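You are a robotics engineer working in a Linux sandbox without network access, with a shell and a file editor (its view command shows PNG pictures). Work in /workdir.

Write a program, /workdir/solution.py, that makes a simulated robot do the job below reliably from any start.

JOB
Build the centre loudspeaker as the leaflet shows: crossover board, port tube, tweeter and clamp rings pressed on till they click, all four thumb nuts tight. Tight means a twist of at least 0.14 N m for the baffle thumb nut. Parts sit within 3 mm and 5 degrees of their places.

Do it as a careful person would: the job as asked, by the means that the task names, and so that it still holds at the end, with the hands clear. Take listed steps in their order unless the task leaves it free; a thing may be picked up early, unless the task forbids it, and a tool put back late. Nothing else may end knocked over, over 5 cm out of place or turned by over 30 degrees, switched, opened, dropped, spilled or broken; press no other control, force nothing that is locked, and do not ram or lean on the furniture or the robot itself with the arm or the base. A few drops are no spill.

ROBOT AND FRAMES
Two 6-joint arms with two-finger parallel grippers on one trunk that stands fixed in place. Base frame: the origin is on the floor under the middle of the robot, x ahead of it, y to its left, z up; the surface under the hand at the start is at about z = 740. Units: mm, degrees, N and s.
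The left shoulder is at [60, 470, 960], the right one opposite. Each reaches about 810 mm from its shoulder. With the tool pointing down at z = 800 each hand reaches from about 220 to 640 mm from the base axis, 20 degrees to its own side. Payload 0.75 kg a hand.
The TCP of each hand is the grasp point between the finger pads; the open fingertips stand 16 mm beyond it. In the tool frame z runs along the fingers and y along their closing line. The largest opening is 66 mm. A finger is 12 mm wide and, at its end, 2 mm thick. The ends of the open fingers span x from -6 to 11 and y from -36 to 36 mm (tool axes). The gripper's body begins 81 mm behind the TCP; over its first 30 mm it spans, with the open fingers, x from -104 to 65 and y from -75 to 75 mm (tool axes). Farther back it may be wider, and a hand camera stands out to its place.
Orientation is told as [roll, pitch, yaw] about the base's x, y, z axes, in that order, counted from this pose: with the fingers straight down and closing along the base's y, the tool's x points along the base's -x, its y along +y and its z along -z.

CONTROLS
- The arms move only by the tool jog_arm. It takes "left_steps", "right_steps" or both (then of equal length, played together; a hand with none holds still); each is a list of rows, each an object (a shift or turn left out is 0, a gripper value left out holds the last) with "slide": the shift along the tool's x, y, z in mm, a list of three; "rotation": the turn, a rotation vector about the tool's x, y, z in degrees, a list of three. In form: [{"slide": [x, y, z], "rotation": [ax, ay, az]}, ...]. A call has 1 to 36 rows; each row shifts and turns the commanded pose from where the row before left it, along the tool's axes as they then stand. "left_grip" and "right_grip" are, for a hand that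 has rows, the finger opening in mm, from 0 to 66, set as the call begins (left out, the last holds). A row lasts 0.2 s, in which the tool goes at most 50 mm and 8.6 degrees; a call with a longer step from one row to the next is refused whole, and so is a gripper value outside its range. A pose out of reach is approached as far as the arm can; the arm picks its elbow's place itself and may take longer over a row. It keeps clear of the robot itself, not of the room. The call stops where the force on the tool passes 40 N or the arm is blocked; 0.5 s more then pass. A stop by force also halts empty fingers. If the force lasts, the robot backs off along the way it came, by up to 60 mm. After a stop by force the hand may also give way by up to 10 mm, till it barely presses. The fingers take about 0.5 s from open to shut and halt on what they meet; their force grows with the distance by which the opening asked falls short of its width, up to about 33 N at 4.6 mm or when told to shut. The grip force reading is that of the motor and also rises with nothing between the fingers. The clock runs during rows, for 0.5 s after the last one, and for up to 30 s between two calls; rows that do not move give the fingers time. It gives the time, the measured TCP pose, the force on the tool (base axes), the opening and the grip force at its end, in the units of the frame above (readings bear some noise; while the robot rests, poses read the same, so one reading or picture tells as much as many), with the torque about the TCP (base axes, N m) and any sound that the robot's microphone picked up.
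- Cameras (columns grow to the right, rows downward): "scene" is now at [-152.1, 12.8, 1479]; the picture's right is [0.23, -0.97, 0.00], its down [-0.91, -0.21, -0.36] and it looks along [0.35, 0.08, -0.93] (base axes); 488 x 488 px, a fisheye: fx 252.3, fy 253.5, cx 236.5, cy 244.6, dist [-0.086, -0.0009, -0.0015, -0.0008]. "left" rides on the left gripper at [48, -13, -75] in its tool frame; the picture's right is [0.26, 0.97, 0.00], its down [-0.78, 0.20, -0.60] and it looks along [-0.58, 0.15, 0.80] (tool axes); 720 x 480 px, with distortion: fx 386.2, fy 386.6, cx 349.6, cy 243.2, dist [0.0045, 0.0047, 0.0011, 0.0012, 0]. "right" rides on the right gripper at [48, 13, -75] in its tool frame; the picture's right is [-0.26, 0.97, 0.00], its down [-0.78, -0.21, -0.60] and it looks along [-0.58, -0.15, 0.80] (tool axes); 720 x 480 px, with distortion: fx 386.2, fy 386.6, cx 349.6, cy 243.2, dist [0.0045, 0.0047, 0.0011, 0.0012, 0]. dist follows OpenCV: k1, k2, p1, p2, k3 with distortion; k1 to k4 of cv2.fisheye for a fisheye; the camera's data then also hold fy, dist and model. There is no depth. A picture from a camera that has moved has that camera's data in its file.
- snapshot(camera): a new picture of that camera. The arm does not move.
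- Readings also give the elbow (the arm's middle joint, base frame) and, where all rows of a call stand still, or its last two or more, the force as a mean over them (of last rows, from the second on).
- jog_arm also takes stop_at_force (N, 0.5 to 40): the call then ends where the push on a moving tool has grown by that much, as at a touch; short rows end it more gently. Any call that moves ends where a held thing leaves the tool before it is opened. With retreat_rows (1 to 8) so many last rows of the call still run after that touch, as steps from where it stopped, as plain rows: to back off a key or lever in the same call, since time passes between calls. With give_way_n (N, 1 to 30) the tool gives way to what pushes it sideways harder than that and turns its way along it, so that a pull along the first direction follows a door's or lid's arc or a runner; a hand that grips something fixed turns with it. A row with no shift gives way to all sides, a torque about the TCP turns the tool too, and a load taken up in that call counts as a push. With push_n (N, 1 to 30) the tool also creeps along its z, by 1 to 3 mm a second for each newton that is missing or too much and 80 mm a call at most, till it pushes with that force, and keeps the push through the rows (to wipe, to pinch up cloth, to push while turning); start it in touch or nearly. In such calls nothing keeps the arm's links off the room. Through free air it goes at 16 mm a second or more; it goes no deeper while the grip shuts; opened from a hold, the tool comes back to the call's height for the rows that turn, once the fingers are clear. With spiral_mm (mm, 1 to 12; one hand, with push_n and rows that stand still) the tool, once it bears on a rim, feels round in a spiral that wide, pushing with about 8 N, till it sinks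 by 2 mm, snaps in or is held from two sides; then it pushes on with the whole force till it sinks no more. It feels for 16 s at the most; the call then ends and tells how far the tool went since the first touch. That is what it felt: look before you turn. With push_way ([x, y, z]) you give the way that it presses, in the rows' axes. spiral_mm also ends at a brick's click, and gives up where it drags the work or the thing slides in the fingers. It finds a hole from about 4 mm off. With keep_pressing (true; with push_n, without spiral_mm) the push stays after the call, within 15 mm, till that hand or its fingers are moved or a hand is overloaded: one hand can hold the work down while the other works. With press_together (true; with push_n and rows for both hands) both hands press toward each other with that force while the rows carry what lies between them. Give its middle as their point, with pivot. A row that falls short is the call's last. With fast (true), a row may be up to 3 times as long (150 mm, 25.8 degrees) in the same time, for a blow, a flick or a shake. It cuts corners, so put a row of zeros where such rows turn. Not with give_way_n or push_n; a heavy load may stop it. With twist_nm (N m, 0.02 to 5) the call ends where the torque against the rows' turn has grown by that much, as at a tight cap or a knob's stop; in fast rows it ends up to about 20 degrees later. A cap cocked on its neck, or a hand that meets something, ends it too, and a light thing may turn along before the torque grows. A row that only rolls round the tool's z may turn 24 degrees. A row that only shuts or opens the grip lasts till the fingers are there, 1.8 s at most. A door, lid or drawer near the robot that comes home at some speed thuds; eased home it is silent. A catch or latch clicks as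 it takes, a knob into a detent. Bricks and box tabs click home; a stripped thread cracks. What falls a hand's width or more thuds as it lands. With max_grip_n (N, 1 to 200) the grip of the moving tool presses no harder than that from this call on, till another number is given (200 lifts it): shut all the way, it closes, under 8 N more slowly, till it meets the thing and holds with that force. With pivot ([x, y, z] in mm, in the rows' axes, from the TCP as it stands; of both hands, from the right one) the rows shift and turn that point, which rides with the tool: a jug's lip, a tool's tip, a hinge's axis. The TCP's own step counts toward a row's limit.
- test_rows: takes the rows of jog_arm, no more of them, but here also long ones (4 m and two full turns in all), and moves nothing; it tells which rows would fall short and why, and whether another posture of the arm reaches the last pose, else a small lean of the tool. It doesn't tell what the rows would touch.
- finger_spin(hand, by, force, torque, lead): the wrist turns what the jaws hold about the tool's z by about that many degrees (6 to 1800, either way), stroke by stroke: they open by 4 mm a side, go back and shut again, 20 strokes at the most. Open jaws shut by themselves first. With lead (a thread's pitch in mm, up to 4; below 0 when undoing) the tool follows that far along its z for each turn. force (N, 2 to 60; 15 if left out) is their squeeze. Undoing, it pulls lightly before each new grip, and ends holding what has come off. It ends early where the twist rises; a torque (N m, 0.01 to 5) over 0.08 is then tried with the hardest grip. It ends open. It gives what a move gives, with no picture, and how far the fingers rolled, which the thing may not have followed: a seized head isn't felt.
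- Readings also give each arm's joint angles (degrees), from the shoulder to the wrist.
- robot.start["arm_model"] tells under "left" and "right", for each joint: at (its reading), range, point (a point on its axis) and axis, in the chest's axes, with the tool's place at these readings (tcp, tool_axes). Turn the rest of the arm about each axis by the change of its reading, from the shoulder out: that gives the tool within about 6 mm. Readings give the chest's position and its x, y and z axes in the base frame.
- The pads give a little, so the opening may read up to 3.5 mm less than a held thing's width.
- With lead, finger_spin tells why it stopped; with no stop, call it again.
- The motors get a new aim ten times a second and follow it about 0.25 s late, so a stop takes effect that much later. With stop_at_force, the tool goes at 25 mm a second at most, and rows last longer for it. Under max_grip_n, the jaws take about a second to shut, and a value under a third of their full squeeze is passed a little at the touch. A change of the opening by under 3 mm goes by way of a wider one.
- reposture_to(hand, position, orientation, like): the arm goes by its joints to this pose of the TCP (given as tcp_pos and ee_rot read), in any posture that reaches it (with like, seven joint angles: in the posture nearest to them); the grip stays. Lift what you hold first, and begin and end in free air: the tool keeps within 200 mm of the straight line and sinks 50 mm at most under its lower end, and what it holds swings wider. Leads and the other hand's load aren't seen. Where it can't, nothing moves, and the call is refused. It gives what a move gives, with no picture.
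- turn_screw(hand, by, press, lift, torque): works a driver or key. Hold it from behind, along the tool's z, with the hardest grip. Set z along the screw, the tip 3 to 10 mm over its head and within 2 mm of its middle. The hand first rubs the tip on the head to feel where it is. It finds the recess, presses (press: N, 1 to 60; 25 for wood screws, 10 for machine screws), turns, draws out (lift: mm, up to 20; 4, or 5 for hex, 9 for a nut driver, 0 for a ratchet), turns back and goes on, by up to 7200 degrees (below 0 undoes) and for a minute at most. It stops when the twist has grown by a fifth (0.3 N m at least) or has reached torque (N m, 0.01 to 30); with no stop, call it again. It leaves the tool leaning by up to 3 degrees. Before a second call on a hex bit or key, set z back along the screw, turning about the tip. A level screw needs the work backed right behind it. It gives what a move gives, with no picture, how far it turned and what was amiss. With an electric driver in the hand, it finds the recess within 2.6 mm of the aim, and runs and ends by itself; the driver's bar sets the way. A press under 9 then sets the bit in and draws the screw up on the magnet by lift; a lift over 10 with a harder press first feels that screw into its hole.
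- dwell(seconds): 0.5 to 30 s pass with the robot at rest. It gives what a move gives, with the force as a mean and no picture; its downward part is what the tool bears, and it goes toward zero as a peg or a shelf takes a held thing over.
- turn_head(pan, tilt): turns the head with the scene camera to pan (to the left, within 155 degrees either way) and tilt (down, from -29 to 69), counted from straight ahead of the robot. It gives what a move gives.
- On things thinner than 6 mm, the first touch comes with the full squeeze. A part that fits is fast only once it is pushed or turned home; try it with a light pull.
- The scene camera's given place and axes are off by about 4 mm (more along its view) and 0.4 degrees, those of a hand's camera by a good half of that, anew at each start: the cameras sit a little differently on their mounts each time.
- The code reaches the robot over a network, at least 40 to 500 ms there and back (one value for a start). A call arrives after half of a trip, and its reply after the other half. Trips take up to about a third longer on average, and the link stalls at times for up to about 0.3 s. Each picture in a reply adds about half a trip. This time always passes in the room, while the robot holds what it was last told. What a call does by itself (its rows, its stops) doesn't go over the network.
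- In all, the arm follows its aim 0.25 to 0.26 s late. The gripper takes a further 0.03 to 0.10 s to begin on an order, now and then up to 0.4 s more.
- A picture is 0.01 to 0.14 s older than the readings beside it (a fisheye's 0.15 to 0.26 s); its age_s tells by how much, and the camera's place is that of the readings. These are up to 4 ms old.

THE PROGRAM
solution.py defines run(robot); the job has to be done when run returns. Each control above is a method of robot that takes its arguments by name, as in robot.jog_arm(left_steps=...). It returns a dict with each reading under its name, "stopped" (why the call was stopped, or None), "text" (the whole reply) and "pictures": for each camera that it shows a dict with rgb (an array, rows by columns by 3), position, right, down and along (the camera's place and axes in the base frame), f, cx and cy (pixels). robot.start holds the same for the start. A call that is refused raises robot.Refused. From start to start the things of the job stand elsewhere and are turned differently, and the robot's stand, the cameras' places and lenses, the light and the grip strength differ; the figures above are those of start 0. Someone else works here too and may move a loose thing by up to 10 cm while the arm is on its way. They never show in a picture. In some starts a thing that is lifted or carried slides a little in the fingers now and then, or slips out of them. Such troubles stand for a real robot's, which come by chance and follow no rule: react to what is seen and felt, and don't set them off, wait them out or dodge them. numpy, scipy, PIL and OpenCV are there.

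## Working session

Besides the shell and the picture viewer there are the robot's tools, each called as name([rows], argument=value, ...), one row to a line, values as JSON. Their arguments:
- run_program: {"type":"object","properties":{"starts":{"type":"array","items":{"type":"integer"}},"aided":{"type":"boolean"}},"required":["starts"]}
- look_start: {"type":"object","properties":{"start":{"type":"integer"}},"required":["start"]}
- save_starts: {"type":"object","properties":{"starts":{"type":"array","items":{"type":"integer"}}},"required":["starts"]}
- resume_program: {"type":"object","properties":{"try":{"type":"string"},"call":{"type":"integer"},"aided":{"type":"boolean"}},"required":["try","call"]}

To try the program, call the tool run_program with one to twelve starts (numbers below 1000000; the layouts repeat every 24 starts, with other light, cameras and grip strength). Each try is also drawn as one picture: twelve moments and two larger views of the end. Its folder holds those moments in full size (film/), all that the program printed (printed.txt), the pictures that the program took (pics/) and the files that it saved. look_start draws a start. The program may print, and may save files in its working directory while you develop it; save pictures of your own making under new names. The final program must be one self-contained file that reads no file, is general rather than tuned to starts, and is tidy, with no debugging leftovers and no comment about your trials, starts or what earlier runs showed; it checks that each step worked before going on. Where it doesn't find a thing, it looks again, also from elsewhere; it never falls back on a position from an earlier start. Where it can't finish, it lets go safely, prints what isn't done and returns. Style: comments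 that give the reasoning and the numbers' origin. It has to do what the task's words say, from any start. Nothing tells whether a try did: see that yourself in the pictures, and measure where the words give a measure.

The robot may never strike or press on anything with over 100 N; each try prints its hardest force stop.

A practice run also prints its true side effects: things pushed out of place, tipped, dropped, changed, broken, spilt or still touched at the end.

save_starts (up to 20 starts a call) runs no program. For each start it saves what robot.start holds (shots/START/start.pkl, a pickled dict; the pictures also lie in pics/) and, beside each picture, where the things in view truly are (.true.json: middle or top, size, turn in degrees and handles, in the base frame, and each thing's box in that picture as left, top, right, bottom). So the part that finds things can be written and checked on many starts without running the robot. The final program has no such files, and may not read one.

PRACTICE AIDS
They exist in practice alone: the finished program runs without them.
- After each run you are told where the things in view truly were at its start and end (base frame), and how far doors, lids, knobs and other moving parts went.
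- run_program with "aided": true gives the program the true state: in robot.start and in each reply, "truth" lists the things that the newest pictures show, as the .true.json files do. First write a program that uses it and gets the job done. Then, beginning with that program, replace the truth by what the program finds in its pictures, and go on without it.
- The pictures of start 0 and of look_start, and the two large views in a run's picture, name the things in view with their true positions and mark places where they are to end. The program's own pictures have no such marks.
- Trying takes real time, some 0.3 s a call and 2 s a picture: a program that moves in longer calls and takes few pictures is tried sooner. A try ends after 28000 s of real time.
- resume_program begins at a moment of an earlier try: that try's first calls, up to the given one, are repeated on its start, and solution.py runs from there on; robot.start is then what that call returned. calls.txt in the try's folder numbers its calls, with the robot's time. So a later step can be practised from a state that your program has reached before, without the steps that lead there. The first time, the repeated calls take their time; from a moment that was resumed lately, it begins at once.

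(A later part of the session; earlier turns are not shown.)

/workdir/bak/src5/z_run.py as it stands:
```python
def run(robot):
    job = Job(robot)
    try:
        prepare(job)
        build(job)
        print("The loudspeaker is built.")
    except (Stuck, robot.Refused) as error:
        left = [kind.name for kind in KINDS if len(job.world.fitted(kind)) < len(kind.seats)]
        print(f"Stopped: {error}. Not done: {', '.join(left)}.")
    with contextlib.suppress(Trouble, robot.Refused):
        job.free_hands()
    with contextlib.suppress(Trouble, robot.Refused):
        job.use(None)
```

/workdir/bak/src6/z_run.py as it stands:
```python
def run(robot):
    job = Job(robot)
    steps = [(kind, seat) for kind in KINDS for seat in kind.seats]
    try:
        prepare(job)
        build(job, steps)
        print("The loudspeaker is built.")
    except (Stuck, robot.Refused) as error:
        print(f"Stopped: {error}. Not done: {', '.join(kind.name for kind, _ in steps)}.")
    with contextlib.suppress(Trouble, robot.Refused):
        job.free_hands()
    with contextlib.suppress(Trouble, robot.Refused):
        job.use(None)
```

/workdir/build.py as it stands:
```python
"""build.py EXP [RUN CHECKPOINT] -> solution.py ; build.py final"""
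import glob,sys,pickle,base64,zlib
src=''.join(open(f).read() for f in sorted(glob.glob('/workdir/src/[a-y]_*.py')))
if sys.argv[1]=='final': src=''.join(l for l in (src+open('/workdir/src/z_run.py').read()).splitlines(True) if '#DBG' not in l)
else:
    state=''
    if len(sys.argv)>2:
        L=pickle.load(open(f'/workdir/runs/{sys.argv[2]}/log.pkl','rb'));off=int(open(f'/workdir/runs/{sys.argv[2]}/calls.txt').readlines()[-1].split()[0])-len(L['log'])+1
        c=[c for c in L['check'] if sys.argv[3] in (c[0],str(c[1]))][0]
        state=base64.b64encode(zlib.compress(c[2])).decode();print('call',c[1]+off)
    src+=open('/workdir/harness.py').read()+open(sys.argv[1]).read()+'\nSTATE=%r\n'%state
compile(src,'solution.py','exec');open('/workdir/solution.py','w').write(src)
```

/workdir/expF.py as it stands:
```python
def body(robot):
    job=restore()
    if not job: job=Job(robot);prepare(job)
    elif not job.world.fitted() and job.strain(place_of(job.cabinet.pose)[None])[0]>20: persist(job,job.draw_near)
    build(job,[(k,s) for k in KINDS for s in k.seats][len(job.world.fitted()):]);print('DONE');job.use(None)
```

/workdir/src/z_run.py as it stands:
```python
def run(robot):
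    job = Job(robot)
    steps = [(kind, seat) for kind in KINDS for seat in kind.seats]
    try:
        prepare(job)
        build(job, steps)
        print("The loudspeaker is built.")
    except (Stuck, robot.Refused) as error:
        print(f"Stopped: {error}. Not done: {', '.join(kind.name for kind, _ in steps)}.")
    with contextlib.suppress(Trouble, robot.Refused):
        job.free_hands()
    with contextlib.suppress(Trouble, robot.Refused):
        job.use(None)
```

```bash
cd /workdir && sed -n 16,100p src/n_job.py; cat src/l_handling.py
```

```text
class Fitting(Workplace):
    def leaves(self, part, seat):
        """The grasps that can bring a part to a seat."""
        # The fingers thicken upward, so next to a wall a pad must go in aslant.
        # Its low edge then comes down 3.5 mm short of the rib on that side.
        slants = (10, -10, 13, -13, 16, -16, 19, -19) if part.kind is PAD else (0,)
        spared = drop(part.kind)
        for slant in slants:
            pose = self.cabinet.pose @ seat @ motion(
                np.r_[-2 * np.sign(slant), 0, abs(slant) / 3 + spared, 0, slant, 0], 3.3 * EZ)
            found = grasps(self.arms, part, pose, ROOM_TO_LEAVE, LEANS[:7])
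            if found:
                break
        return {key: grasp._replace(tool=shift(z=-spared) @ grasp.tool)
                for key, grasp in found.items()}

    def choose(self, kind, seat):
        """A part for a seat, and the grasps to take it and to leave it there.

        Parts that no one hand can both take and leave are first moved.
        """
        for attempt in range(9):
            parts = self.world.loose(kind)
            if not parts:
                self.find_parts()
                parts = self.world.loose(kind)
            if not parts:
                raise Stuck(f"a {kind.name} is nowhere to be seen")
            parts = [part for part in parts if self.cabinet.outside(part.middle) < 0] or parts
            leaves = self.leaves(parts[0], seat)
            if not leaves:
                raise Stuck(f"no hand reaches the place of the {kind.name}")
            # A hand at the end of its reach cannot make good a slip, so such
            # grasps are kept for when moving the part has not helped.
            best = min(leaves.values(), key=lambda grasp: grasp.cost)
            leaves = {key: grasp for key, grasp in leaves.items()
                      if grasp.cost < best.cost + 5 + attempt ** 2}

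            def pair(part, pose):
                return best_pair(grasps(self.arms, part, pose, ROOM_TO_TAKE, LEANS[:7]), leaves)

            def within_reach(part, pose):
                return grasps({leave.arm for leave in leaves.values()}, part, pose, ROOM_TO_TAKE)

            pairs = [(part, pair(part, part.pose)) for part in parts if part.upright]
            pairs = [(part, *both) for part, both in pairs if both]
            if pairs:
                return min(pairs, key=lambda found: found[1].cost + found[2].cost)
            wish = near(best.arm.side)
            parts.sort(key=lambda part: tilt_of(part.pose) + wish(part.middle[None])[0])
            remedies = (lambda part: self.move_aside(part, wish, functools.partial(pair, part)),
                        lambda part: not within_reach(part, part.pose) and self.move_aside(
                            part, wish, functools.partial(within_reach, part)),
                        self.unblock, lambda part: self.move_aside(part, wish), self.rake)
            if not any(remedy(part) for remedy in remedies for part in parts) and attempt > 3:
                break
        raise Stuck(f"no hand gets the {kind.name} to its place")

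    def over(self, arm, seat, height=0.0):
        """The tool's pose that holds its load at a height over a seat."""
        return shift(z=height) @ self.cabinet.pose @ seat @ inv(arm.hold)

    def offset(self, arm, seat):
        """The step from a seat to the load, in the cabinet's axes."""
        return difference(inv(self.cabinet.pose) @ arm.pose() @ arm.hold, seat)

    def look_at_both(self, arm, seat, fresh=False):
        """Measure the load and the cabinet, and see that they can be brought together."""
        part = arm.load
        self.find_cabinet(self.check_hold(arm, fresh))
        tool = self.over(arm, seat, 7)
        if (not arm.reaches(tool, REACH + 10)
                or self.world.clearance(arm.points(tool, arm.gap), (part,)) < -2):
            raise Trouble(f"the {part.name} has turned too far in the fingers")

    def stage(self, arm, seat):
        """Bring the load over the cabinet, and measure how it is held."""
        kind = arm.load.kind
        height = max(kind.entry + 22, STUD_TOP + 15 - seat[2, 3])
        # A little toward the camera, the dark hole is not behind the part's end.
        arm.travel(arm.raised(self.over(arm, seat, height) @ shift(15 * (kind is TUBE)), 0))
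        self.look_at_both(arm, seat, fresh=True)

    def line_up(self, arm, seat):
        """Bring the load to just over the rim of its seat."""
# ----------------------------------------------------------------------------
# Picking parts up and putting them down on the bench.
# ----------------------------------------------------------------------------


class Handling(Bench):
    def watch(self, arm, part, aside):
        """Bring a loose part's pose up to date from a new picture."""
        view = arm.look()
        # The last spread is for a part that has come to lie on the edge of something.
        for spread in ((aside, 0.4), (3 * aside, 0.4), (aside, 3, 5)):
            fit = view.locate(part.kind.shape, part.pose,
                              leeway(part.kind, part.pose, *spread), self.world.cover(part))
            print('  watch %.2f' % fit.share, fit.count, difference(fit.pose, part.pose).round(1)[[0, 1, 2, 5]], N())  #DBG
            if fit.good(0.5):
                part.pose = fit.pose
                return
        raise Lost(part, "is no longer where it lay")

    def pick(self, part, grasp):
        """Take a part, looking at it on the way, and lift it."""
        arm = self.use(grasp.arm)
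        hold = inv(grasp.tool) @ part.pose
        inside = self.cabinet.outside(part.middle) < 0
        self.world.tried.append(grasp.tool)
        arm.travel(arm.backed(grasp.tool, 60 + 20 * inside), grip=OPEN)
        self.watch(arm, part, 3)
        arm.grip(grasp.gap)
        arm.glide(arm.backed(part.pose @ inv(hold), 26))
        self.watch(arm, part, 1)
        tool, part.origin = part.pose @ inv(hold), part.pose
        arm.creep(tool, (15, 5, 2), -tool[:3, 2])
        arm.glide(tool, push=0)
        print('  pick', part.name, arm.side, 'lean', round(180 - tilt_of(tool)), 'gap', grasp.gap, 'miss', arm.miss(tool).round(1)[:3], N())  #DBG
        self.views = []
        if norm(arm.miss(tool)[:3]) > 4:
            self.let_go(arm, grasp.gap)
            raise Trouble(f"the fingers do not get round the {part.name}")
        arm.grip(0)
        if not -5.5 < arm.gap - part.kind.width < 3.5:  # the pads give by up to 3.5 mm
            self.let_go(arm, grasp.gap)
            raise Trouble(f"the fingers did not get the {part.name}")
        # The fingers centre the part between them; the rest of the miss stays.
        slip = apply(inv(arm.pose()), apply(tool, TIP)) - TIP
        arm.load, arm.hold = part, shift(slip[0], 0, slip[2]) @ hold
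        arm.glide(arm.raised(arm.pose(), 35 + 45 * inside), 6)
        self.check_hold(arm, fresh=True)

    def check_hold(self, arm, fresh=False):
        """See how the part sits in the fingers now, and return the picture.

        Edges behind it can mislead, so unless a fresh measure is asked for,
        the old one stands while it fits about as well.
        """
        part, view = arm.load, arm.look()
        tool = arm.pose()
        pose = tool @ arm.hold
        best = old = view.fit(part.kind.shape, pose, np.full(6, 0.03), reaches=(2, 2))
        # It slides along the pads, and turns most easily about the closing line.
        carry = lever(pose[:3, 3] - apply(tool, TIP)) @ both_axes(tool)
        # The brace is seen edge on, and the pads tell its plane better than the picture.
        play = 0.25 if part.kind is BRACE else 1.0
        for scale in (1, 3, 7):
            slide, rock = 1.2 * scale ** 0.7, play * scale ** 0.5
            spread = covariance((slide, play / 2, slide, 0.8 * rock, 2.0 * scale, rock))
            fit = view.locate(part.kind.shape, pose, carry @ spread @ carry.T)
            if fit.good(best.share + (-0.05 if fresh and best is old else 0.15), 20):
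                best = fit
            if best.good(0.6, 20):
                break
        print('  hold %.2f %.2f' % (old.share, best.share), best.count, 'gap', arm.gap, difference(inv(tool) @ best.pose, arm.hold).round(1) if best is not old else '', N())  #DBG
        if not best.good(0.35, 15):
            raise Askew(f"the {part.name} sits askew in the fingers")
        if best is not old:
            part.pose, arm.hold = best.pose, inv(tool) @ best.pose
        return view

    def let_go(self, arm, gap, back=30):
        """Open the fingers and draw them back."""
        arm.load = None
        arm.grip(gap)
        arm.glide(arm.backed(arm.pose(), back), 6)

    def put_down(self, arm, pose, gap):
        """Set the held part down on the bench."""
        part = arm.load
        arm.travel(shift(z=25) @ pose @ inv(arm.hold))
        with contextlib.suppress(Askew):
            self.check_hold(arm)
        tool = pose @ inv(arm.hold)
        arm.creep(tool, (8, 3))
        arm.glide(shift(z=-2) @ tool, 2, push=0)
        self.let_go(arm, gap)
        part.pose = pose

    def room_for(self, part, stance, places):
        """How far a part in a stance would be from all else, at some places."""
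        hull = cv2.convexHull(np.float32(apply(stance, part.shape.samples[:, :3])[:, :2]))[:, 0]
        hull = (hull[::len(hull) // 12 + 1] if part.kind.period
                else np.array(around(norm(hull).max(), 0, 30))[:, :2])
        outline = placed(places, np.vstack([hull, (hull + np.roll(hull, 1, 0)) / 2, hull / 3]))
        room = np.minimum(self.world.inboard(outline) - 15,
                          self.world.from_kerbs(outline + 7 * EZ) + 5)
        for thing in self.world.things:
            if thing in self.world.trays:
                inside = np.sign(thing.outside(self.world.ground(places)))[:, None]
                room = np.minimum(room, inside * thing.outside(outline) + 6)
            elif thing is not part:
                room = np.minimum(room, thing.outside(outline) - thing.shape.bounds[1][2] / 8)
        return room.min(1)

    def spots(self, part, stance, sides, wish):
        """Free places for a part that some arms reach, the best first.

        wish gives the cost of places for what is to come after.
        """
        low, high = sorted(tray.pose[1, 3] for tray in self.world.trays)
        places = grid(span(240, 660, 10), span(low - 100, high + 100, 10),
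                      range(0, 180, 15) if part.kind.period else [0])
        points = self.world.ground(places)
        room = batched(functools.partial(self.room_for, part, stance), places)
        if self.world.fitted(BAFFLE) and part.kind in (NUT, TUBE):
            # Small parts can change hands on the baffle, between its openings.
            ledges = apply(self.cabinet.pose, grid((-80, -12, 40), (-37, 37), [FRONT]))
            points, places = np.vstack([points, ledges]), np.vstack([places, ledges * (1, 1, 0)])
            room = np.r_[room, np.full(len(ledges), 13)]
        apart = distances(points)[[side in sides for side in SIDES]].min(0)
        cost = (lean_for(apart) / 8 + wish(points) - np.minimum(room, 30) / 12
                + norm(points - part.middle) / 200)
        tried = []
        for n in np.argsort(cost)[room[np.argsort(cost)] > 12]:
            if all(norm(places[n] - other) > 28 for other in tried):
                tried.append(places[n])
                yield flat_pose(*points[n], places[n, 2])
            if len(tried) == 40:
                return

    def landings(self, part, takes, wish, stance=np.eye(4)):
        """Ways to put a part down in a stance: the take, its pose and the opening."""
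        sides = {take.arm.side for take in takes}
        for spot in self.spots(part, stance, sides, wish) if takes else ():
            options = []
            for take, turn in itertools.product(
                    takes, range(0, 360, 180 if part.kind.period else 20)):
                pose = spot @ rz(turn) @ stance
                tool = pose @ inv(part.pose) @ take.tool
                lean = 180 - tilt_of(tool)
                if lean < max(LEANS) + 3 and take.arm.reaches(tool):
                    options.append((take.cost + take.arm.effort(tool) + (lean / 20) ** 2,
                                    take, pose, tool))
            for _, take, pose, tool in sorted(options, key=lambda option: option[0]):
                leave = judge(take.arm, part, tool, ROOM_TO_LEAVE[:2], 0)
                if leave:
                    yield take, pose, leave.gap
                    if tilt_of(stance) < 25:
                        break

    def carry(self, part, ways):
        """Move a part in the first of some ways; False if there is none."""
        for take, pose, gap in ways:
            print('carry', part.name, part.middle.round(), round(tilt_of(part.pose)), '->', pose[:3, 3].round(), round(tilt_of(pose)), N())  #DBG
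            self.pick(part, take)
            self.put_down(take.arm, pose, gap)
            return True
        return False

    def takes(self, part):
        """The grasps for carrying a part; higher up if a tray's rim is in the way."""
        if part.upright:
            return list((grasps(self.arms, part, part.pose, ROOM_TO_TAKE) or grasps(
                self.arms, part, shift(z=3.5) @ part.pose, ROOM_TO_TAKE)).values())
        return tipped_grasps(self.arms, part, part.pose) if part.kind.tips else []

    def move_aside(self, part, wish, useful=lambda pose: True):
        """Carry a part to a better place; False if there is no way.

        One that has tipped over is stood up on the way, or else turned so
        that the next move can do it.
        """
        if part.upright:
            return self.carry(part, (way for way in self.landings(part, self.takes(part), wish)
                                     if useful(way[1])))
        # Let go within 12 degrees of a stance, a part falls into it by itself.
        # One that is upside down can be tipped toward any side.
        tip = tilt_of(part.pose)
        for stance, short, spin in itertools.product((0, *part.kind.tips), (0, 12),
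                                                     [30] * 12 if tip > 160 else [0]):
            if not -5 < tip - stance - short < 2 * max(LEANS):
                continue
            part.pose = part.pose @ rz(spin)
            ways = self.landings(part, self.takes(part), wish, lying(part.kind, stance + short))
            if self.carry(part, (way for way in ways
                                 if not stance or self.can_turn_on(part, way[1]))):
                part.pose = (part.pose @ inv(lying(part.kind, stance + short))
                             @ lying(part.kind, stance))
                return True
        return False

    def can_turn_on(self, part, pose):
        """Whether a tipped part could be taken from well toward its top."""
        return any(tilt_of(inv(pose) @ grasp.tool @ DOWN) < tilt_of(pose) - 36
                   for grasp in tipped_grasps(self.arms, part, pose))

    def rake(self, part):
        """Pull a part that no hand can close on toward the robot, from behind."""
        foot = self.world.ground([part.middle])[0]
        outline = apply(part.pose, part.shape.samples[:, :3])
        gap, options = min(part.kind.size / 2, 30), []
        for arm, turn, lean, yaw, far in itertools.product(
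                self.arms, span(-80, 80, 20), span(0, 42, 7), (0, 180), (90, 60, 35)):
            out = heading(foot - shoulder(arm.side))
            way = rz(out + turn)[:3, 0]
            behind = ((outline - foot) @ (way + EZ * np.tan(np.radians(lean)))).max() + 12
            tool = (flat_pose(*foot + behind * way + 5 * EZ, out + turn + yaw)
                    @ leaning(lean if yaw else -lean))
            if arm.reaches(tool):
                options.append((lean / 2 - far * np.cos(np.radians(turn)), arm, tool, -far * way))
        for _, arm, tool, pull in sorted(options, key=lambda option: option[0]):
            hand = arm.points(tool, gap, 3.0)
            swept = np.vstack([np.vstack([hand, outline + 2 * EZ]) + share * pull
                               for share in np.linspace(0.15, 1, 7)])
            if (self.world.clearance(hand) > 0 and self.world.clearance(swept, (part,)) > 0
                    and self.world.inboard(outline + pull).min() > 20):
                print('rake', part.name, part.middle.round(), pull.round(), round(180 - tilt_of(tool)), N())  #DBG
                seen = inv(part.pose) @ tool
                self.use(arm).travel(arm.backed(tool, 75), grip=OPEN)
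                self.watch(arm, part, 3)
                tool = part.pose @ seen
                arm.glide(shift(z=part.kind.top + 10) @ tool, grip=gap)
                arm.creep(tool, (8, 2, 0))
                arm.creep(tool, np.linspace(0.2, 1, 5), pull)
                arm.glide(shift(*-unit(pull) * 8) @ arm.pose())
                arm.glide(arm.raised(arm.pose(), part.kind.top + 20))
                part.pose = shift(*pull - 8 * unit(pull)) @ part.pose
                self.find_again(part)
                return True
        return False

    def unblock(self, part):
        """Move away a neighbour that keeps the hands from a part."""
        if self.takes(part):
            return False
        others = [other for other in self.world.loose() if other is not part]
        with self.world.supposing(less=others):
            takes = self.takes(part)
        for take in sorted(takes, key=lambda take: take.cost)[:3]:
            hand = take.arm.points(take.tool, take.gap, 3.0)
            for other in others:
                if other.distance(hand) <= 0 and self.move_aside(other, away_from(hand[::20])):
                    return True
        return False

    def free_hands(self):
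        """Put down whatever a hand still holds."""
        for arm in self.arms:
            part = arm.load
            if part:
                held = [Grasp(0, arm, arm.pose(), OPEN)]
                for _, pose, gap in itertools.chain(*(
                        self.landings(part, held, near(arm.side), lying(part.kind, tip))
                        for tip in (0, *part.kind.tips))):
                    self.put_down(arm, pose, gap)
                    break
                else:
                    self.put_down(arm, part.origin, part.kind.width + 6)


def lean_for(distance):
    """About how far a hand must lean to reach that far from its shoulder."""
    return np.maximum(distance - (REACH - 30), 0) / np.radians(HAND)


def near(side):
    """A wish for places where that arm can take a part with its hand upright."""
    return lambda points: lean_for(norm((points - shoulder(side))[:, :2])) / 4


def away_from(avoided):
    """A wish for places at least 80 mm from some points."""
    return lambda points: np.maximum(
        80 - norm((points[:, None] - avoided)[..., :2]).min(1), 0)
```

```bash
cd /workdir && cat src/k_bench.py src/m_cabinet.py; cat tmp/dry.txt
```

```text
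# ----------------------------------------------------------------------------
# Getting to know the bench: the large things, the arms' errors, the parts.
# ----------------------------------------------------------------------------


class Bench:
    def __init__(self, robot):
        self.robot = robot
        self.world = World()
        self.calibration = Calibration({
            side: inv(read_pose(side, robot.start))
            @ View(robot.start["pictures"][side]).given for side in SIDES})
        self.arms = [Arm(robot, side, self.calibration, self.world) for side in SIDES]
        self.cabinet = None
        self.station = None  # the place where the cabinet is worked on
        self.head_error = np.eye(4)  # takes what the head sees to where the hands see it
        self.views = []  # pictures that still show the loose parts as they lie
        self.dice = np.random.default_rng(1)  # so that no two searches are alike
        self.busy = None  # the arm that is not parked

    def use(self, arm):
        """Make room for an arm."""
        if self.busy not in (None, arm):
            self.busy.park()
        self.busy = arm
        return arm

    def head_view(self, pan=0, tilt=48):
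        self.use(None)
        self.robot.turn_head(pan=pan, tilt=tilt)
        self.robot.dwell(seconds=0.5)
        return View(self.robot.snapshot(camera="scene")["pictures"]["scene"])

    def find_large_things(self):
        for arm in self.arms:
            arm.find_fingers([View(self.robot.start["pictures"][arm.side])])
            arm.park()
        wanted = {
            "cabinet": (rim_shape(), (300, 700), (-300, 400), (-90, 85)),
            "driver tray": (tray_shape(135, 125, NESTS), (350, 650), (-550, 0),
                            (-25, 25)),
            "panel tray": (tray_shape(150, 140, bars=BARS), (350, 650), (150, 650), (-25, 25)),
            "leaflet": (leaflet_shape(), (550, 900), (-250, 400), (-25, 25)),
            "front edge": (edge_shape(), (170, 390), (0, 0), (-5, 5))}
        found = {}
        for pan, tilt in ((0, 48), (15, 40), (-15, 56)):
            view = self.head_view(pan, tilt)
            for name in wanted.keys() - found.keys():
                shape, *region = wanted[name]
                fit = view.scan(shape, TABLE, *region)
                if fit.good(0.45):
                    found[name] = Thing(name, shape, fit.pose)
            if len(found) == len(wanted):
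                break
        else:
            raise Trouble(f"not to be seen: {', '.join(wanted.keys() - found.keys())}")
        self.world.edge = found.pop("front edge").pose
        self.world.things = [found[name] for name in wanted if name in found]
        self.world.trays = [found["driver tray"], found["panel tray"]]
        x, y = found["panel tray"].pose[:2, 3]
        self.world.things.append(Part(BAFFLE, view.scan(
            BAFFLE.shape, TABLE + BAR_TOP, (x - 60, x + 60), (y - 120, y + 120),
            (-25, 25)).pose))
        self.cabinet = self.world.cabinet = found["cabinet"]
        self.cabinet.shape = CABINET

    def cabinet_vantages(self, arm):
        """Poses that show much of the cabinet, high enough for any error."""
        poses = []
        for x, yaw, tilt, distance in grid((-70, 0, 70), span(-140, 140, 35),
                                           (-10, 15, 40), (230, 300)):
            pose = arm.facing(apply(self.cabinet.pose, (x, 0, 40)), yaw, tilt,
                              distance, (350, 180))
            eye = apply(inv(self.cabinet.pose) @ pose, arm.mount[:3, 3])
            if (arm.reaches(pose, REACH - 15) and abs(eye[1]) < 0.6 * eye[2]
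                    and arm.points(pose)[:, 2].min() > CRUISE
                    and self.world.clearance(arm.points(pose), within=50) >= 50):
                poses.append(pose)
        return poses

    def calibrate(self):
        """Look at the cabinet from the poses that tell most about each arm."""
        seen_by_head = self.cabinet.pose
        landmark = None
        for arm in self.arms:
            self.use(arm)
            poses, views = self.cabinet_vantages(arm), []

            def news(pose):
                """What a picture from a pose would tell, less the way there."""
                joints = inverse(arm.side, pose)
                doubt = self.calibration.spread(arm.side, joints,
                                                self.cabinet.pose[:3, 3])
                return (np.linalg.slogdet(doubt + covariance(3 * SIGHTING_SPREAD))[1]
                        * bool(views) - np.abs(joints - arm.joints).max() / 300)

            for _ in range(min(14, len(poses))):
                arm.travel(poses.pop(int(np.argmax([news(pose) for pose in poses]))))
                view = arm.look()
                doubt = self.calibration.spread(arm.side, arm.joints,
                                                self.cabinet.pose[:3, 3])
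                # The head cannot tell the cabinet's two ends apart.
                turns, own = ((0, 180), 8) if landmark is None else ((0,), 2)
                doubt += covariance((own, own, 2, 0.5, 0.5, 1))
                fits = sorted((view.locate(CABINET, self.cabinet.pose @ rz(turn),
                                           doubt, tries=6) for turn in turns),
                              key=lambda fit: -fit.share)
                if not fits[0].good(0.62, 120) or any(
                        fit.share > fits[0].share - 0.08 for fit in fits[1:]):
                    continue
                if landmark is None:
                    if fits[0].pose[:3, 0] @ seen_by_head[:3, 0] < 0:
                        seen_by_head = seen_by_head @ rz(180)
                    landmark = self.calibration.new_landmark(seen_by_head)
                self.calibration.add(landmark, view, fits[0])
                self.cabinet.pose = self.calibration.landmarks[landmark]
                views.append(view)
                if len(views) == 8:
                    break
            if len(views) < 4:
                raise Trouble(f"the {arm.side} hand does not make out the cabinet")
            arm.find_fingers(views)
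            arm.sample.wood = wood_in(views)
            for view in views:
                view.wood = arm.sample.wood
            self.views += views
        for view in self.views:
            view.camera = self.calibration.camera(view.side, view.joints)
        # What the head saw is off by as much as it was for the cabinet.
        self.head_error = shift(*(self.cabinet.pose - seen_by_head)[:3, 3])
        self.world.edge = self.head_error @ self.world.edge
        for thing in self.world.things:
            if thing is not self.cabinet:
                thing.pose = self.head_error @ thing.pose

    def survey(self, points, targets, ranges, need, most):
        """Pictures that together show points in as much detail as is needed.

        The hands face some of the targets from one of the ranges, no lower
        than clears all that may stand on the bench, and take most pictures at
        the most. Straight from above, heights do not show and brass glares.
        """
        options = []
        for arm, target, distance, yaw, tilt in itertools.product(
                self.arms, targets, ranges, span(-150, 150, 50), (-20, 0, 20, 42)):
            pose = arm.facing(target, yaw + self.dice.uniform(-20, 20),
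                              tilt + self.dice.uniform(-8, 8), distance)
            height = (pose @ arm.mount)[2, 3] - target[2]
            if height < 0.95 * distance and arm.reaches(pose, REACH - 10):
                hand = arm.points(pose)
                if (hand[:, 2].min() > TABLE + min(distance / 3, 120)
                        and self.world.clearance(hand) > 25):
                    options.append((arm, pose, arm.preview(pose).detail(
                        points, self.world.cover())))
        lack, chosen = np.full(len(points), need), []
        while options and len(chosen) < most:
            # No one picture counts for more than half of what a point needs.
            gains = [np.minimum(np.minimum(detail, need / 2), lack) for *_, detail in options]
            best = np.argmax([gain.sum() * (1.3 if option[0] is self.busy else 1)
                              for gain, option in zip(gains, options)])
            if gains[best].mean() < 0.008 * need:
                break
            lack -= gains[best]
            chosen.append(options.pop(best)[:2])
        views = []
        while chosen:
            arm, pose = chosen.pop(int(np.argmin([
                np.abs(inverse(arm.side, pose) - arm.joints).max() + 999 * (arm is not self.busy)
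                for arm, pose in chosen])))
            self.use(arm).travel(pose, grip=OPEN)
            views.append(arm.look())
        return views

    def look_closely(self, point, size, most=2):
        """Some pictures from near by of a thing of that size."""
        points = point + grid(*[(-size / 2, 0, size / 2)] * 2, [0])
        return self.survey(points, [point], np.add((150, 185, 230), size / 2), 3.0 * most, most)

    def sight(self, kind, cells, tips=(0,), by_colour=True):
        """Add the missing parts of a kind that are seen in some cells."""
        checked = []
        for fit in self.world.sightings(kind, self.views, cells, tips, by_colour):
            if len(self.world.parts(kind)) == len(kind.seats) or not fit.good(0.4):
                break
            middle = Part(kind, fit.pose).middle
            if (any(norm(middle - other) < 20 for other in checked)
                    or any(part.distance(middle[None]) < 2 for part in self.world.parts())):
                continue
            checked.append(middle)
            # Other things reach shares of about 0.65 from afar.
            if fit.share < 0.78 or any(tips):
                self.views += self.look_closely(middle, kind.size)
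                close = self.world.sightings(kind, self.views, self.world.ground([middle]),
                                             {0, *tips}, by_colour)
                print('  close', kind.name, middle.round(), '%.2f' % fit.share, [(round(c.share, 2), round(tilt_of(c.pose))) for c in close[:3]], N())  #DBG
                if not close or not close[0].good(0.62):
                    continue
                fit = close[0]
            self.world.things.append(Part(kind, fit.pose))

    def sight_nuts(self, cells):
        """Add the missing nuts that are seen in some cells."""
        def likeness(found):
            overlap, pose = found
            return overlap + 0.5 * fit_in_all(self.views, NUT.shape, pose, leeway(NUT, pose, 1),
                                              self.world.cover(), 2).share

        spots = [(max(overlap for overlap, _ in self.world.nuts_at(self.views, spot)), spot)
                 for spot in self.world.brass_spots(self.views, cells)]
        for overlap, spot in sorted(spots, key=lambda found: -found[0]):
            if NUT not in self.missing() or overlap < 0.62:
                break
            if all(part.distance(spot[None]) > 3 for part in self.world.parts()):
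                self.views += self.look_closely(spot, NUT.size)
                print('  close nut', spot.round(), '%.2f' % overlap, ['%.2f+%.2f' % (f[0], 2 * (likeness(f) - f[0])) for f in self.world.nuts_at(self.views, spot)], N())  #DBG
                best = max(self.world.nuts_at(self.views, spot), key=likeness)
                # From near by, a nut's likeness is over 1.2 and a brass plug's 1.05.
                if likeness(best) > 1.12:
                    self.world.things.append(Part(NUT, best[1]))

    def find_parts(self):
        """Look all over the bench until every loose part is found."""
        cells = self.world.cells()
        baffle, = self.world.parts(BAFFLE)
        for attempt in range(3):
            self.views += self.survey(cells + 10 * EZ, cells[attempt::5], [330], 1.7, 14)
            for tray in self.world.trays:
                fit = fit_in_all(self.views, tray.shape, tray.pose,
                                 (5, 5, 0.1, 0.01, 0.01, 1), self.world.cover())
                tray.pose = fit.pose if fit.good(0.4) else tray.pose
            baffle.pose = max((fit_in_all(self.views, baffle.shape, baffle.pose @ rz(turn),
                                          (10, 8, 0.5, 0.1, 0.1, 2)) for turn in (0, 180)),
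                              key=lambda fit: fit.share).pose
            self.sight_missing(cells, by_colour=attempt < 2)
            if not self.missing():
                return

    def sight_missing(self, cells, by_colour=True):
        for tipped in (False, True):
            for kind in self.missing():
                if kind is not NUT and (kind.tips or not tipped):
                    self.sight(kind, cells, kind.tips if tipped else (0,), by_colour)
        if NUT in self.missing():
            self.sight_nuts(cells)

    def find_again(self, part):
        """Forget where a part was, and look for it ever farther round there."""
        self.world.things.remove(part)
        count = len(self.world.parts(part.kind))
        self.views = []
        for radius in (130, 260):
            cells = self.world.cells(part.middle, radius)
            self.views += self.survey(cells + 10 * EZ, cells[::len(cells) // 15 + 1],
                                      [280], 2.0, 7)
            self.sight_missing(cells)
            if len(self.world.parts(part.kind)) > count:
                return

    def recheck(self, parts):
        """See that some loose parts still lie where they were last seen."""
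        middles = np.array([part.middle for part in parts])
        tops = np.array([part.middle + EZ * (part.kind.top / 2 + 6) for part in parts])
        views = self.survey(tops, middles, [290], 2.0, 5) if parts else []
        for part in parts:
            cover = self.world.cover(part)
            if any(view.detail(part.middle[None], cover)[0] > 0.7 for view in views):
                fit = fit_in_all(views, part.kind.shape, part.pose,
                                 leeway(part.kind, part.pose, 2), cover)
                print('  recheck', part.name, '%.2f' % fit.share, fit.count)  #DBG
                if not fit.good(0.45, 10):
                    raise Lost(part, "has been moved")

    def missing(self):
        return [kind for kind in KINDS if len(self.world.parts(kind)) < len(kind.seats)]


# ----------------------------------------------------------------------------
# Drawing the cabinet near. The nuts can only be spun with the hand upright,
# and the cabinet often stands too far back for that.
# ----------------------------------------------------------------------------

UPRIGHT_REACH = 560.0  # from the shoulder, seen from above, at the studs' height
FOOTPRINT = np.array([(x, y, 0) for x in span(-145, 145, 37) for y in (-55, 55)]
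                     + [(x, y, 0) for x in (-145, 145) for y in (-27, 0, 27)], float)


def outline_shape(margin, height):
    """A box over the cabinet's outline, with a margin all round."""
    shape = Shape()
    shape.box((-157 - margin, 145 + margin), (-55 - margin, 55 + margin), (0, height))
    return shape


def slide_length(change):
    """How far the cabinet's ends go in a change of its place."""
    return norm(change[..., :2]) + 145 * np.abs(np.radians(wrap(change[..., 2])))


class Workplace(Handling):
    def move_cabinet(self, pose):
        """Note a new pose of the cabinet, and so of all that is fitted to it."""
        self.cabinet.pose = pose
        for part in self.world.fitted():
            part.pose = pose @ part.seat

    def find_cabinet(self, view, aside=1.5):
        """Bring the cabinet's pose up to date; None if too little of it shows."""
        closed = self.world.fitted(BAFFLE)
        fits = []
        for spread, few in ((aside, 35), (4 * aside, 60)):
            fit = view.locate(CLOSED_CABINET if closed else CABINET,
                              levelled(self.cabinet.pose, TABLE),
                              (spread, spread, 0.4, 0.1, 0.1, spread / 3),
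                              self.world.cover(self.cabinet, *closed))
            print('  cab %.2f' % fit.share, fit.count, difference(fit.pose, self.cabinet.pose)[[0, 1, 2, 5]].round(1))  #DBG
            if fit.good(0.55, 60) or fit.good(0.8, few):
                self.move_cabinet(fit.pose)
                return fit
            fits.append(fit)
        if fits[0].tried > 60 and fits[0].share < 0.3:
            raise Lost(self.cabinet, "is no longer where it stood")
        return None

    def find_again(self, thing):
        if thing is not self.cabinet:
            super().find_again(thing)
            return
        shape = CLOSED_CABINET if self.world.fitted(BAFFLE) else rim_shape()
        region = place_of(thing.pose)[:, None] + np.outer((120, 120, 40), (-1, 1))
        fit = self.head_view().scan(shape, TABLE, *region)
        if fit.good(0.4):
            self.move_cabinet(self.head_error @ fit.pose)

    def strain(self, places):
        """A cost of how hard the job is to reach with the cabinet at places."""
        def cost(distance, limit):
            return ((np.maximum(distance - limit + 45, 0) / 30) ** 2
                    + np.maximum(distance - limit, 0)).sum(-1)

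        # The hand may lean a little for all but the nuts. The baffle and the
        # brace have to go in by the hand that takes them from their tray.
        own = distances(self.world.parts(BAFFLE)[0].middle).argmin()
        return (cost(distances(placed(places, STUDS)).min(0), UPRIGHT_REACH)
                + cost(distances(placed(places, [(-75, 0), (-6, 0)]))[own],
                       UPRIGHT_REACH + 25)
                + cost(distances(placed(places, [(-35, 0), (26, 0), (95, 0)])).min(0),
                       UPRIGHT_REACH + 20))

    def room_round(self, places, fixed):
        """How far the cabinet would be from some things and the bench's edge."""
        points = placed(places, FOOTPRINT)
        return np.min([thing.outside(points) for thing in fixed]
                      + [self.world.inboard(points) + 8], axis=(0, 2))

    def in_the_way(self, places, parts):
        """For each place, which of some parts the cabinet would come too near."""
        places = np.vstack([place_of(self.cabinet.pose), places])
        points = placed(places, grid(span(-152, 140, 25), span(-50, 50, 25)))
        room = np.array([norm((points - part.middle)[..., :2]).min(1)
                         - norm(part.shape.samples[:, :2]).max()
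                         for part in parts]).reshape(-1, len(places)).T
        return room[1:] < np.minimum(room[0] - 2, 20)

    def plan_slide(self, movable):
        """The places through which to slide the cabinet to the best one."""
        fixed = [thing for thing in self.world.things if thing is not self.cabinet
                 and thing not in movable and thing.seat is None]
        start = place_of(self.cabinet.pose)
        places = start + grid(np.arange(-300, 31, 6), np.arange(-200, 201, 8),
                              np.arange(-120, 121, 6))
        least = min(12.0, self.room_round(start[None], fixed)[0] - 1)
        room = batched(lambda some: self.room_round(some, fixed), places)
        places, room = places[room >= least], room[room >= least]
        costs = (batched(self.strain, places) + np.abs(places - start)[:, 2] / 20
                 + np.minimum(slide_length(places - start) / 20, 2)
                 + np.maximum(12 - room, 0) / 4)
        order = np.argsort(costs)[:600]
        places, costs = places[order], costs[order]
        costs += 0.7 * np.any([self.in_the_way(start + share * (places - start), movable)
                               for share in (0.33, 0.67, 1)], axis=0).sum(1)
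        for goal in places[np.argsort(costs)]:
            count = int(slide_length(goal - start) // 10) + 1
            shares = np.linspace(0, 1, count + 1)[:, None]
            for bulge in sorted(grid((0, 25, 50), span(-60, 60, 15), [0]), key=norm):
                path = start + shares * (goal - start) + np.sin(np.pi * shares) * bulge
                if self.room_round(path, fixed).min() >= least - 3:
                    return path
        return start[None]

    def wall_grasp(self, path):
        """A grasp on a wall, and through how many of the places it can go."""
        way = apply(inv(pose_of(path[0])), pose_of(path[min(8, len(path) - 1)])[:3, 3])
        walls = [(x, y, 0) for x in (-108, -45, -20, 0, 25, 50, 75, 100) for y in (-50.6, 50.6)]
        walls += [(x, 0, 90) for x in (-140.7, 140.7)]
        closed, height = self.world.fitted(BAFFLE), RIM - 16
        if closed:
            walls, height = [(*BAFFLE.grip[:2], 90)], RIM + BAFFLE.grip[2]
        options = []
        for arm, (x, y, yaw), turn, lean in itertools.product(
                self.arms, walls, (0, 180), (0, 12, -12, 24, -24, 34)):
            grasp = shift(x, y, height) @ rz(yaw + turn) @ ry(lean) @ DOWN @ shift(*-TIP)
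            tools = list(itertools.takewhile(
                lambda tool: arm.reaches(tool, REACH - 8),
                (pose_of(place) @ grasp for place in path)))
            if len(tools) > 1:
                # The fingers bear least twist on the line of the pull.
                twist = abs(np.cross((x, y, 0), unit(way))[2]) + 0.3 * np.hypot(x, y)
                options.append((twist / 25 + abs(lean) / 15 + 8 * (1 - len(tools) / len(path))
                                + max(map(arm.effort, tools)) / 2, arm, tools))
        for _, arm, tools in sorted(options, key=lambda option: option[0]):
            if min(self.world.clearance(arm.points(tool, 36, 8.0), (self.cabinet, *closed))
                   for tool in tools) > 0:
                return arm, tools[0], len(tools)
        raise Trouble("no hand gets hold of the cabinet")

    def slide(self, path):
        """Grip a wall and slide the cabinet along as much of a path as can be."""
        arm, tool, count = self.wall_grasp(path)
        hold = inv(tool) @ pose_of(path[0])
        self.use(arm).travel(arm.backed(tool, 45), grip=36)
        self.find_cabinet(arm.look())
        arm.creep(self.cabinet.pose @ inv(hold), (20, 5, 0), -tool[:3, 2])
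        arm.grip(0)
        self.views = []
        try:
            for places in np.array_split(path[1:count], count // 5 + 1):
                hold = inv(arm.pose()) @ self.cabinet.pose
                reply = arm.glide(pose_of(places[-1]) @ inv(hold), 5, touching=True, rest=1)
                self.cabinet.pose = levelled(arm.pose() @ hold, TABLE)
                if not self.find_cabinet(arm.look(), 4) or reply["stopped"]:
                    break
        finally:
            arm.ease()
            self.let_go(arm, 36, 45)

    def measure_cabinet(self, views=2):
        """Find the cabinet afresh with both hands, which refines their calibration."""
        landmark = None
        for arm in sorted(self.arms, key=lambda arm: arm is not self.busy):
            poses = self.cabinet_vantages(arm)
            for n in self.dice.permutation(len(poses))[:views]:
                self.use(arm).travel(poses[n], grip=OPEN)
                view = arm.look()
                fit = self.find_cabinet(view, 3)
                if fit:
                    if landmark is None:
                        landmark = self.calibration.new_landmark(levelled(fit.pose, TABLE))
                    self.calibration.add(landmark, view, fit)
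        if landmark is None:
            raise Trouble("the cabinet is not where it should be")

    def clear_way(self, path, parts):
        """Carry parts out of the cabinet's way; returns those that stay in it."""
        arrived = Thing("cabinet", outline_shape(12, STUD_TOP), pose_of(path[-1]))
        way = [Thing("way", outline_shape(0, 1), pose_of(place)) for place in path[::-3]]

        def still_free(part, pose):
            """Whether a hand could take a part at a pose with the cabinet beside it."""
            if arrived.outside(pose[:3, 3]) > 70:
                return True
            with self.world.supposing([arrived], [self.cabinet]):
                return bool(grasps(self.arms, part, pose, ROOM_TO_TAKE))

        waiting = [part for part, hit in zip(parts, self.in_the_way(path[1:], parts).any(0))
                   if hit or not still_free(part, part.pose)]
        with self.world.supposing(way):
            for _ in range(2):
                for part in sorted(waiting, key=lambda part: -part.kind.size):
                    seats = placed(path[-1:], [seat[:2, 3] for seat in part.kind.seats])[0]
                    seat = seats[norm(seats - part.middle).argmin()]
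                    if self.move_aside(part, near(list(SIDES)[distances(seat).argmin()]),
                                       functools.partial(still_free, part)):
                        waiting.remove(part)
        return waiting

    def draw_near(self):
        """Clear the way and slide the cabinet to where all of it is in reach."""
        movable = [part for part in self.world.loose() if part.kind not in (BAFFLE, BRACE)]
        while True:
            path = self.plan_slide(movable)
            self.station = path[-1]
            if slide_length(path[-1] - path[0]) < 1:
                return
            stuck = self.clear_way(path, movable)
            if not stuck:
                break
            movable = [part for part in movable if part not in stuck]
        # Someone may have put a part up to 100 mm nearer to the way meanwhile.
        way = placed(path, FOOTPRINT)
        self.recheck([part for part in movable
                      if norm((way - part.middle)[..., :2]).min() < 100 + part.kind.size / 2])
        for _ in range(5):
            path = path[slide_length(path - place_of(self.cabinet.pose)).argmin():]
            if len(path) < 2:
                break
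            path[0] = place_of(self.cabinet.pose)
            self.slide(path)
        self.measure_cabinet()

    def keep_station(self):
        """Slide the cabinet back if the work on the nuts has pushed it off its place."""
        if (self.world.fitted(BAFFLE) and not self.world.fitted(TWEETER)
                and slide_length(place_of(self.cabinet.pose) - self.station) > 25):
            self.draw_near()
```

```bash
cd /workdir && sleep 150; cat tmp/dry.txt; nproc; free -g; python3 build.py expF.py
```

```text
0 s15 [board l50] [nut r20] [nut r10] [tweeter r44] [tube r10] [ring r38] [ring l50] 27s
1 s0 [nut r10] [tube r0] [woofer r44] 14s
2 s0 [board l30] [pad l20] [nut r0] [nut r0] [tube r0] [woofer r38] [ring l38] 24s
3 s0 [board l20] [nut r0] [nut r0] [tube r0] [woofer r30] [ring r44] 22s
4 s0 [nut r30] [tube r0] [woofer l38] [woofer r10] [ring r44] 17s
5 s0 [nut r0] [nut r20] [tweeter r38] [woofer r38] [ring r38] 16s
6 s0 [board l30] [nut r0] [nut r44] [tweeter r50] [ring r50] 18s
7 s0 [tweeter r0] [woofer r44] [woofer r10] [ring r0] 18s
8 s0 RAKE [nut r0] [nut r38 180>90] [nut l44 90>0] RAKE RAKE [nut r20 90>65] [nut r20 53>0] [tube r0] [ring r30] 27s
9 s0 [pad l30] [nut r0] [nut r0] [tube r0] [woofer r38] 20s
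10 s0 [pad l30] [nut r0] [nut r0] [tube r0] [woofer r30] [ring r38] 21s
11 s1 [nut r38] [nut r0] [nut r0] [tweeter r0] [tube r0] [woofer r10] [woofer r20] [ring r0] 16s
12 s0 RAKE [nut r10] RAKE [nut r44 90>0] [tube r0] 16s
13 s1 [nut r30] RAKE [nut r38 90>0] [tube r30] [woofer r30] [ring r30] 17s
14 s0 [pad l20] [nut r0] [nut r10] RAKE RAKE [nut r30 52>0] [tube r10] 23s
15 s0 [tube r0] [woofer r20] [ring r38] 14s
2
               total        used        free      shared  buff/cache   available
Mem:               3           0           3           0           0           3
Swap:              0           0           0
```

```bash
cd /workdir && sleep 80; tail -8 tmp/dry.txt
```

```text
16 s0 [nut r0] [tube r0] [woofer r20] [woofer r38] [ring r44] 24s
17 s1 [nut l38] [nut r38] [tweeter r38] [woofer r10] [woofer r30] [ring r38] 21s
18 s2 [board l38] [nut r0] [nut r10] [tube r20] [woofer r44] [ring r44] [ring l38] 26s
19 s0 [nut l44] [nut r0] !!!no hand gets the thumb nut to its place [[554.0, -152.0]] [tweeter r44] [tube r30] [ring r30] 56s
20 s0 [nut r20] [tube r0] 12s
21 s0 [nut r0] [tweeter l50] [tube r38] [woofer l38] [ring r30] 21s
22 s1 [board l50] [nut r0] [tube r0] [woofer r38] [ring r50] 20s
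23 s0 [pad l30] [nut r0] [tube r0] [ring r38] 14s
```

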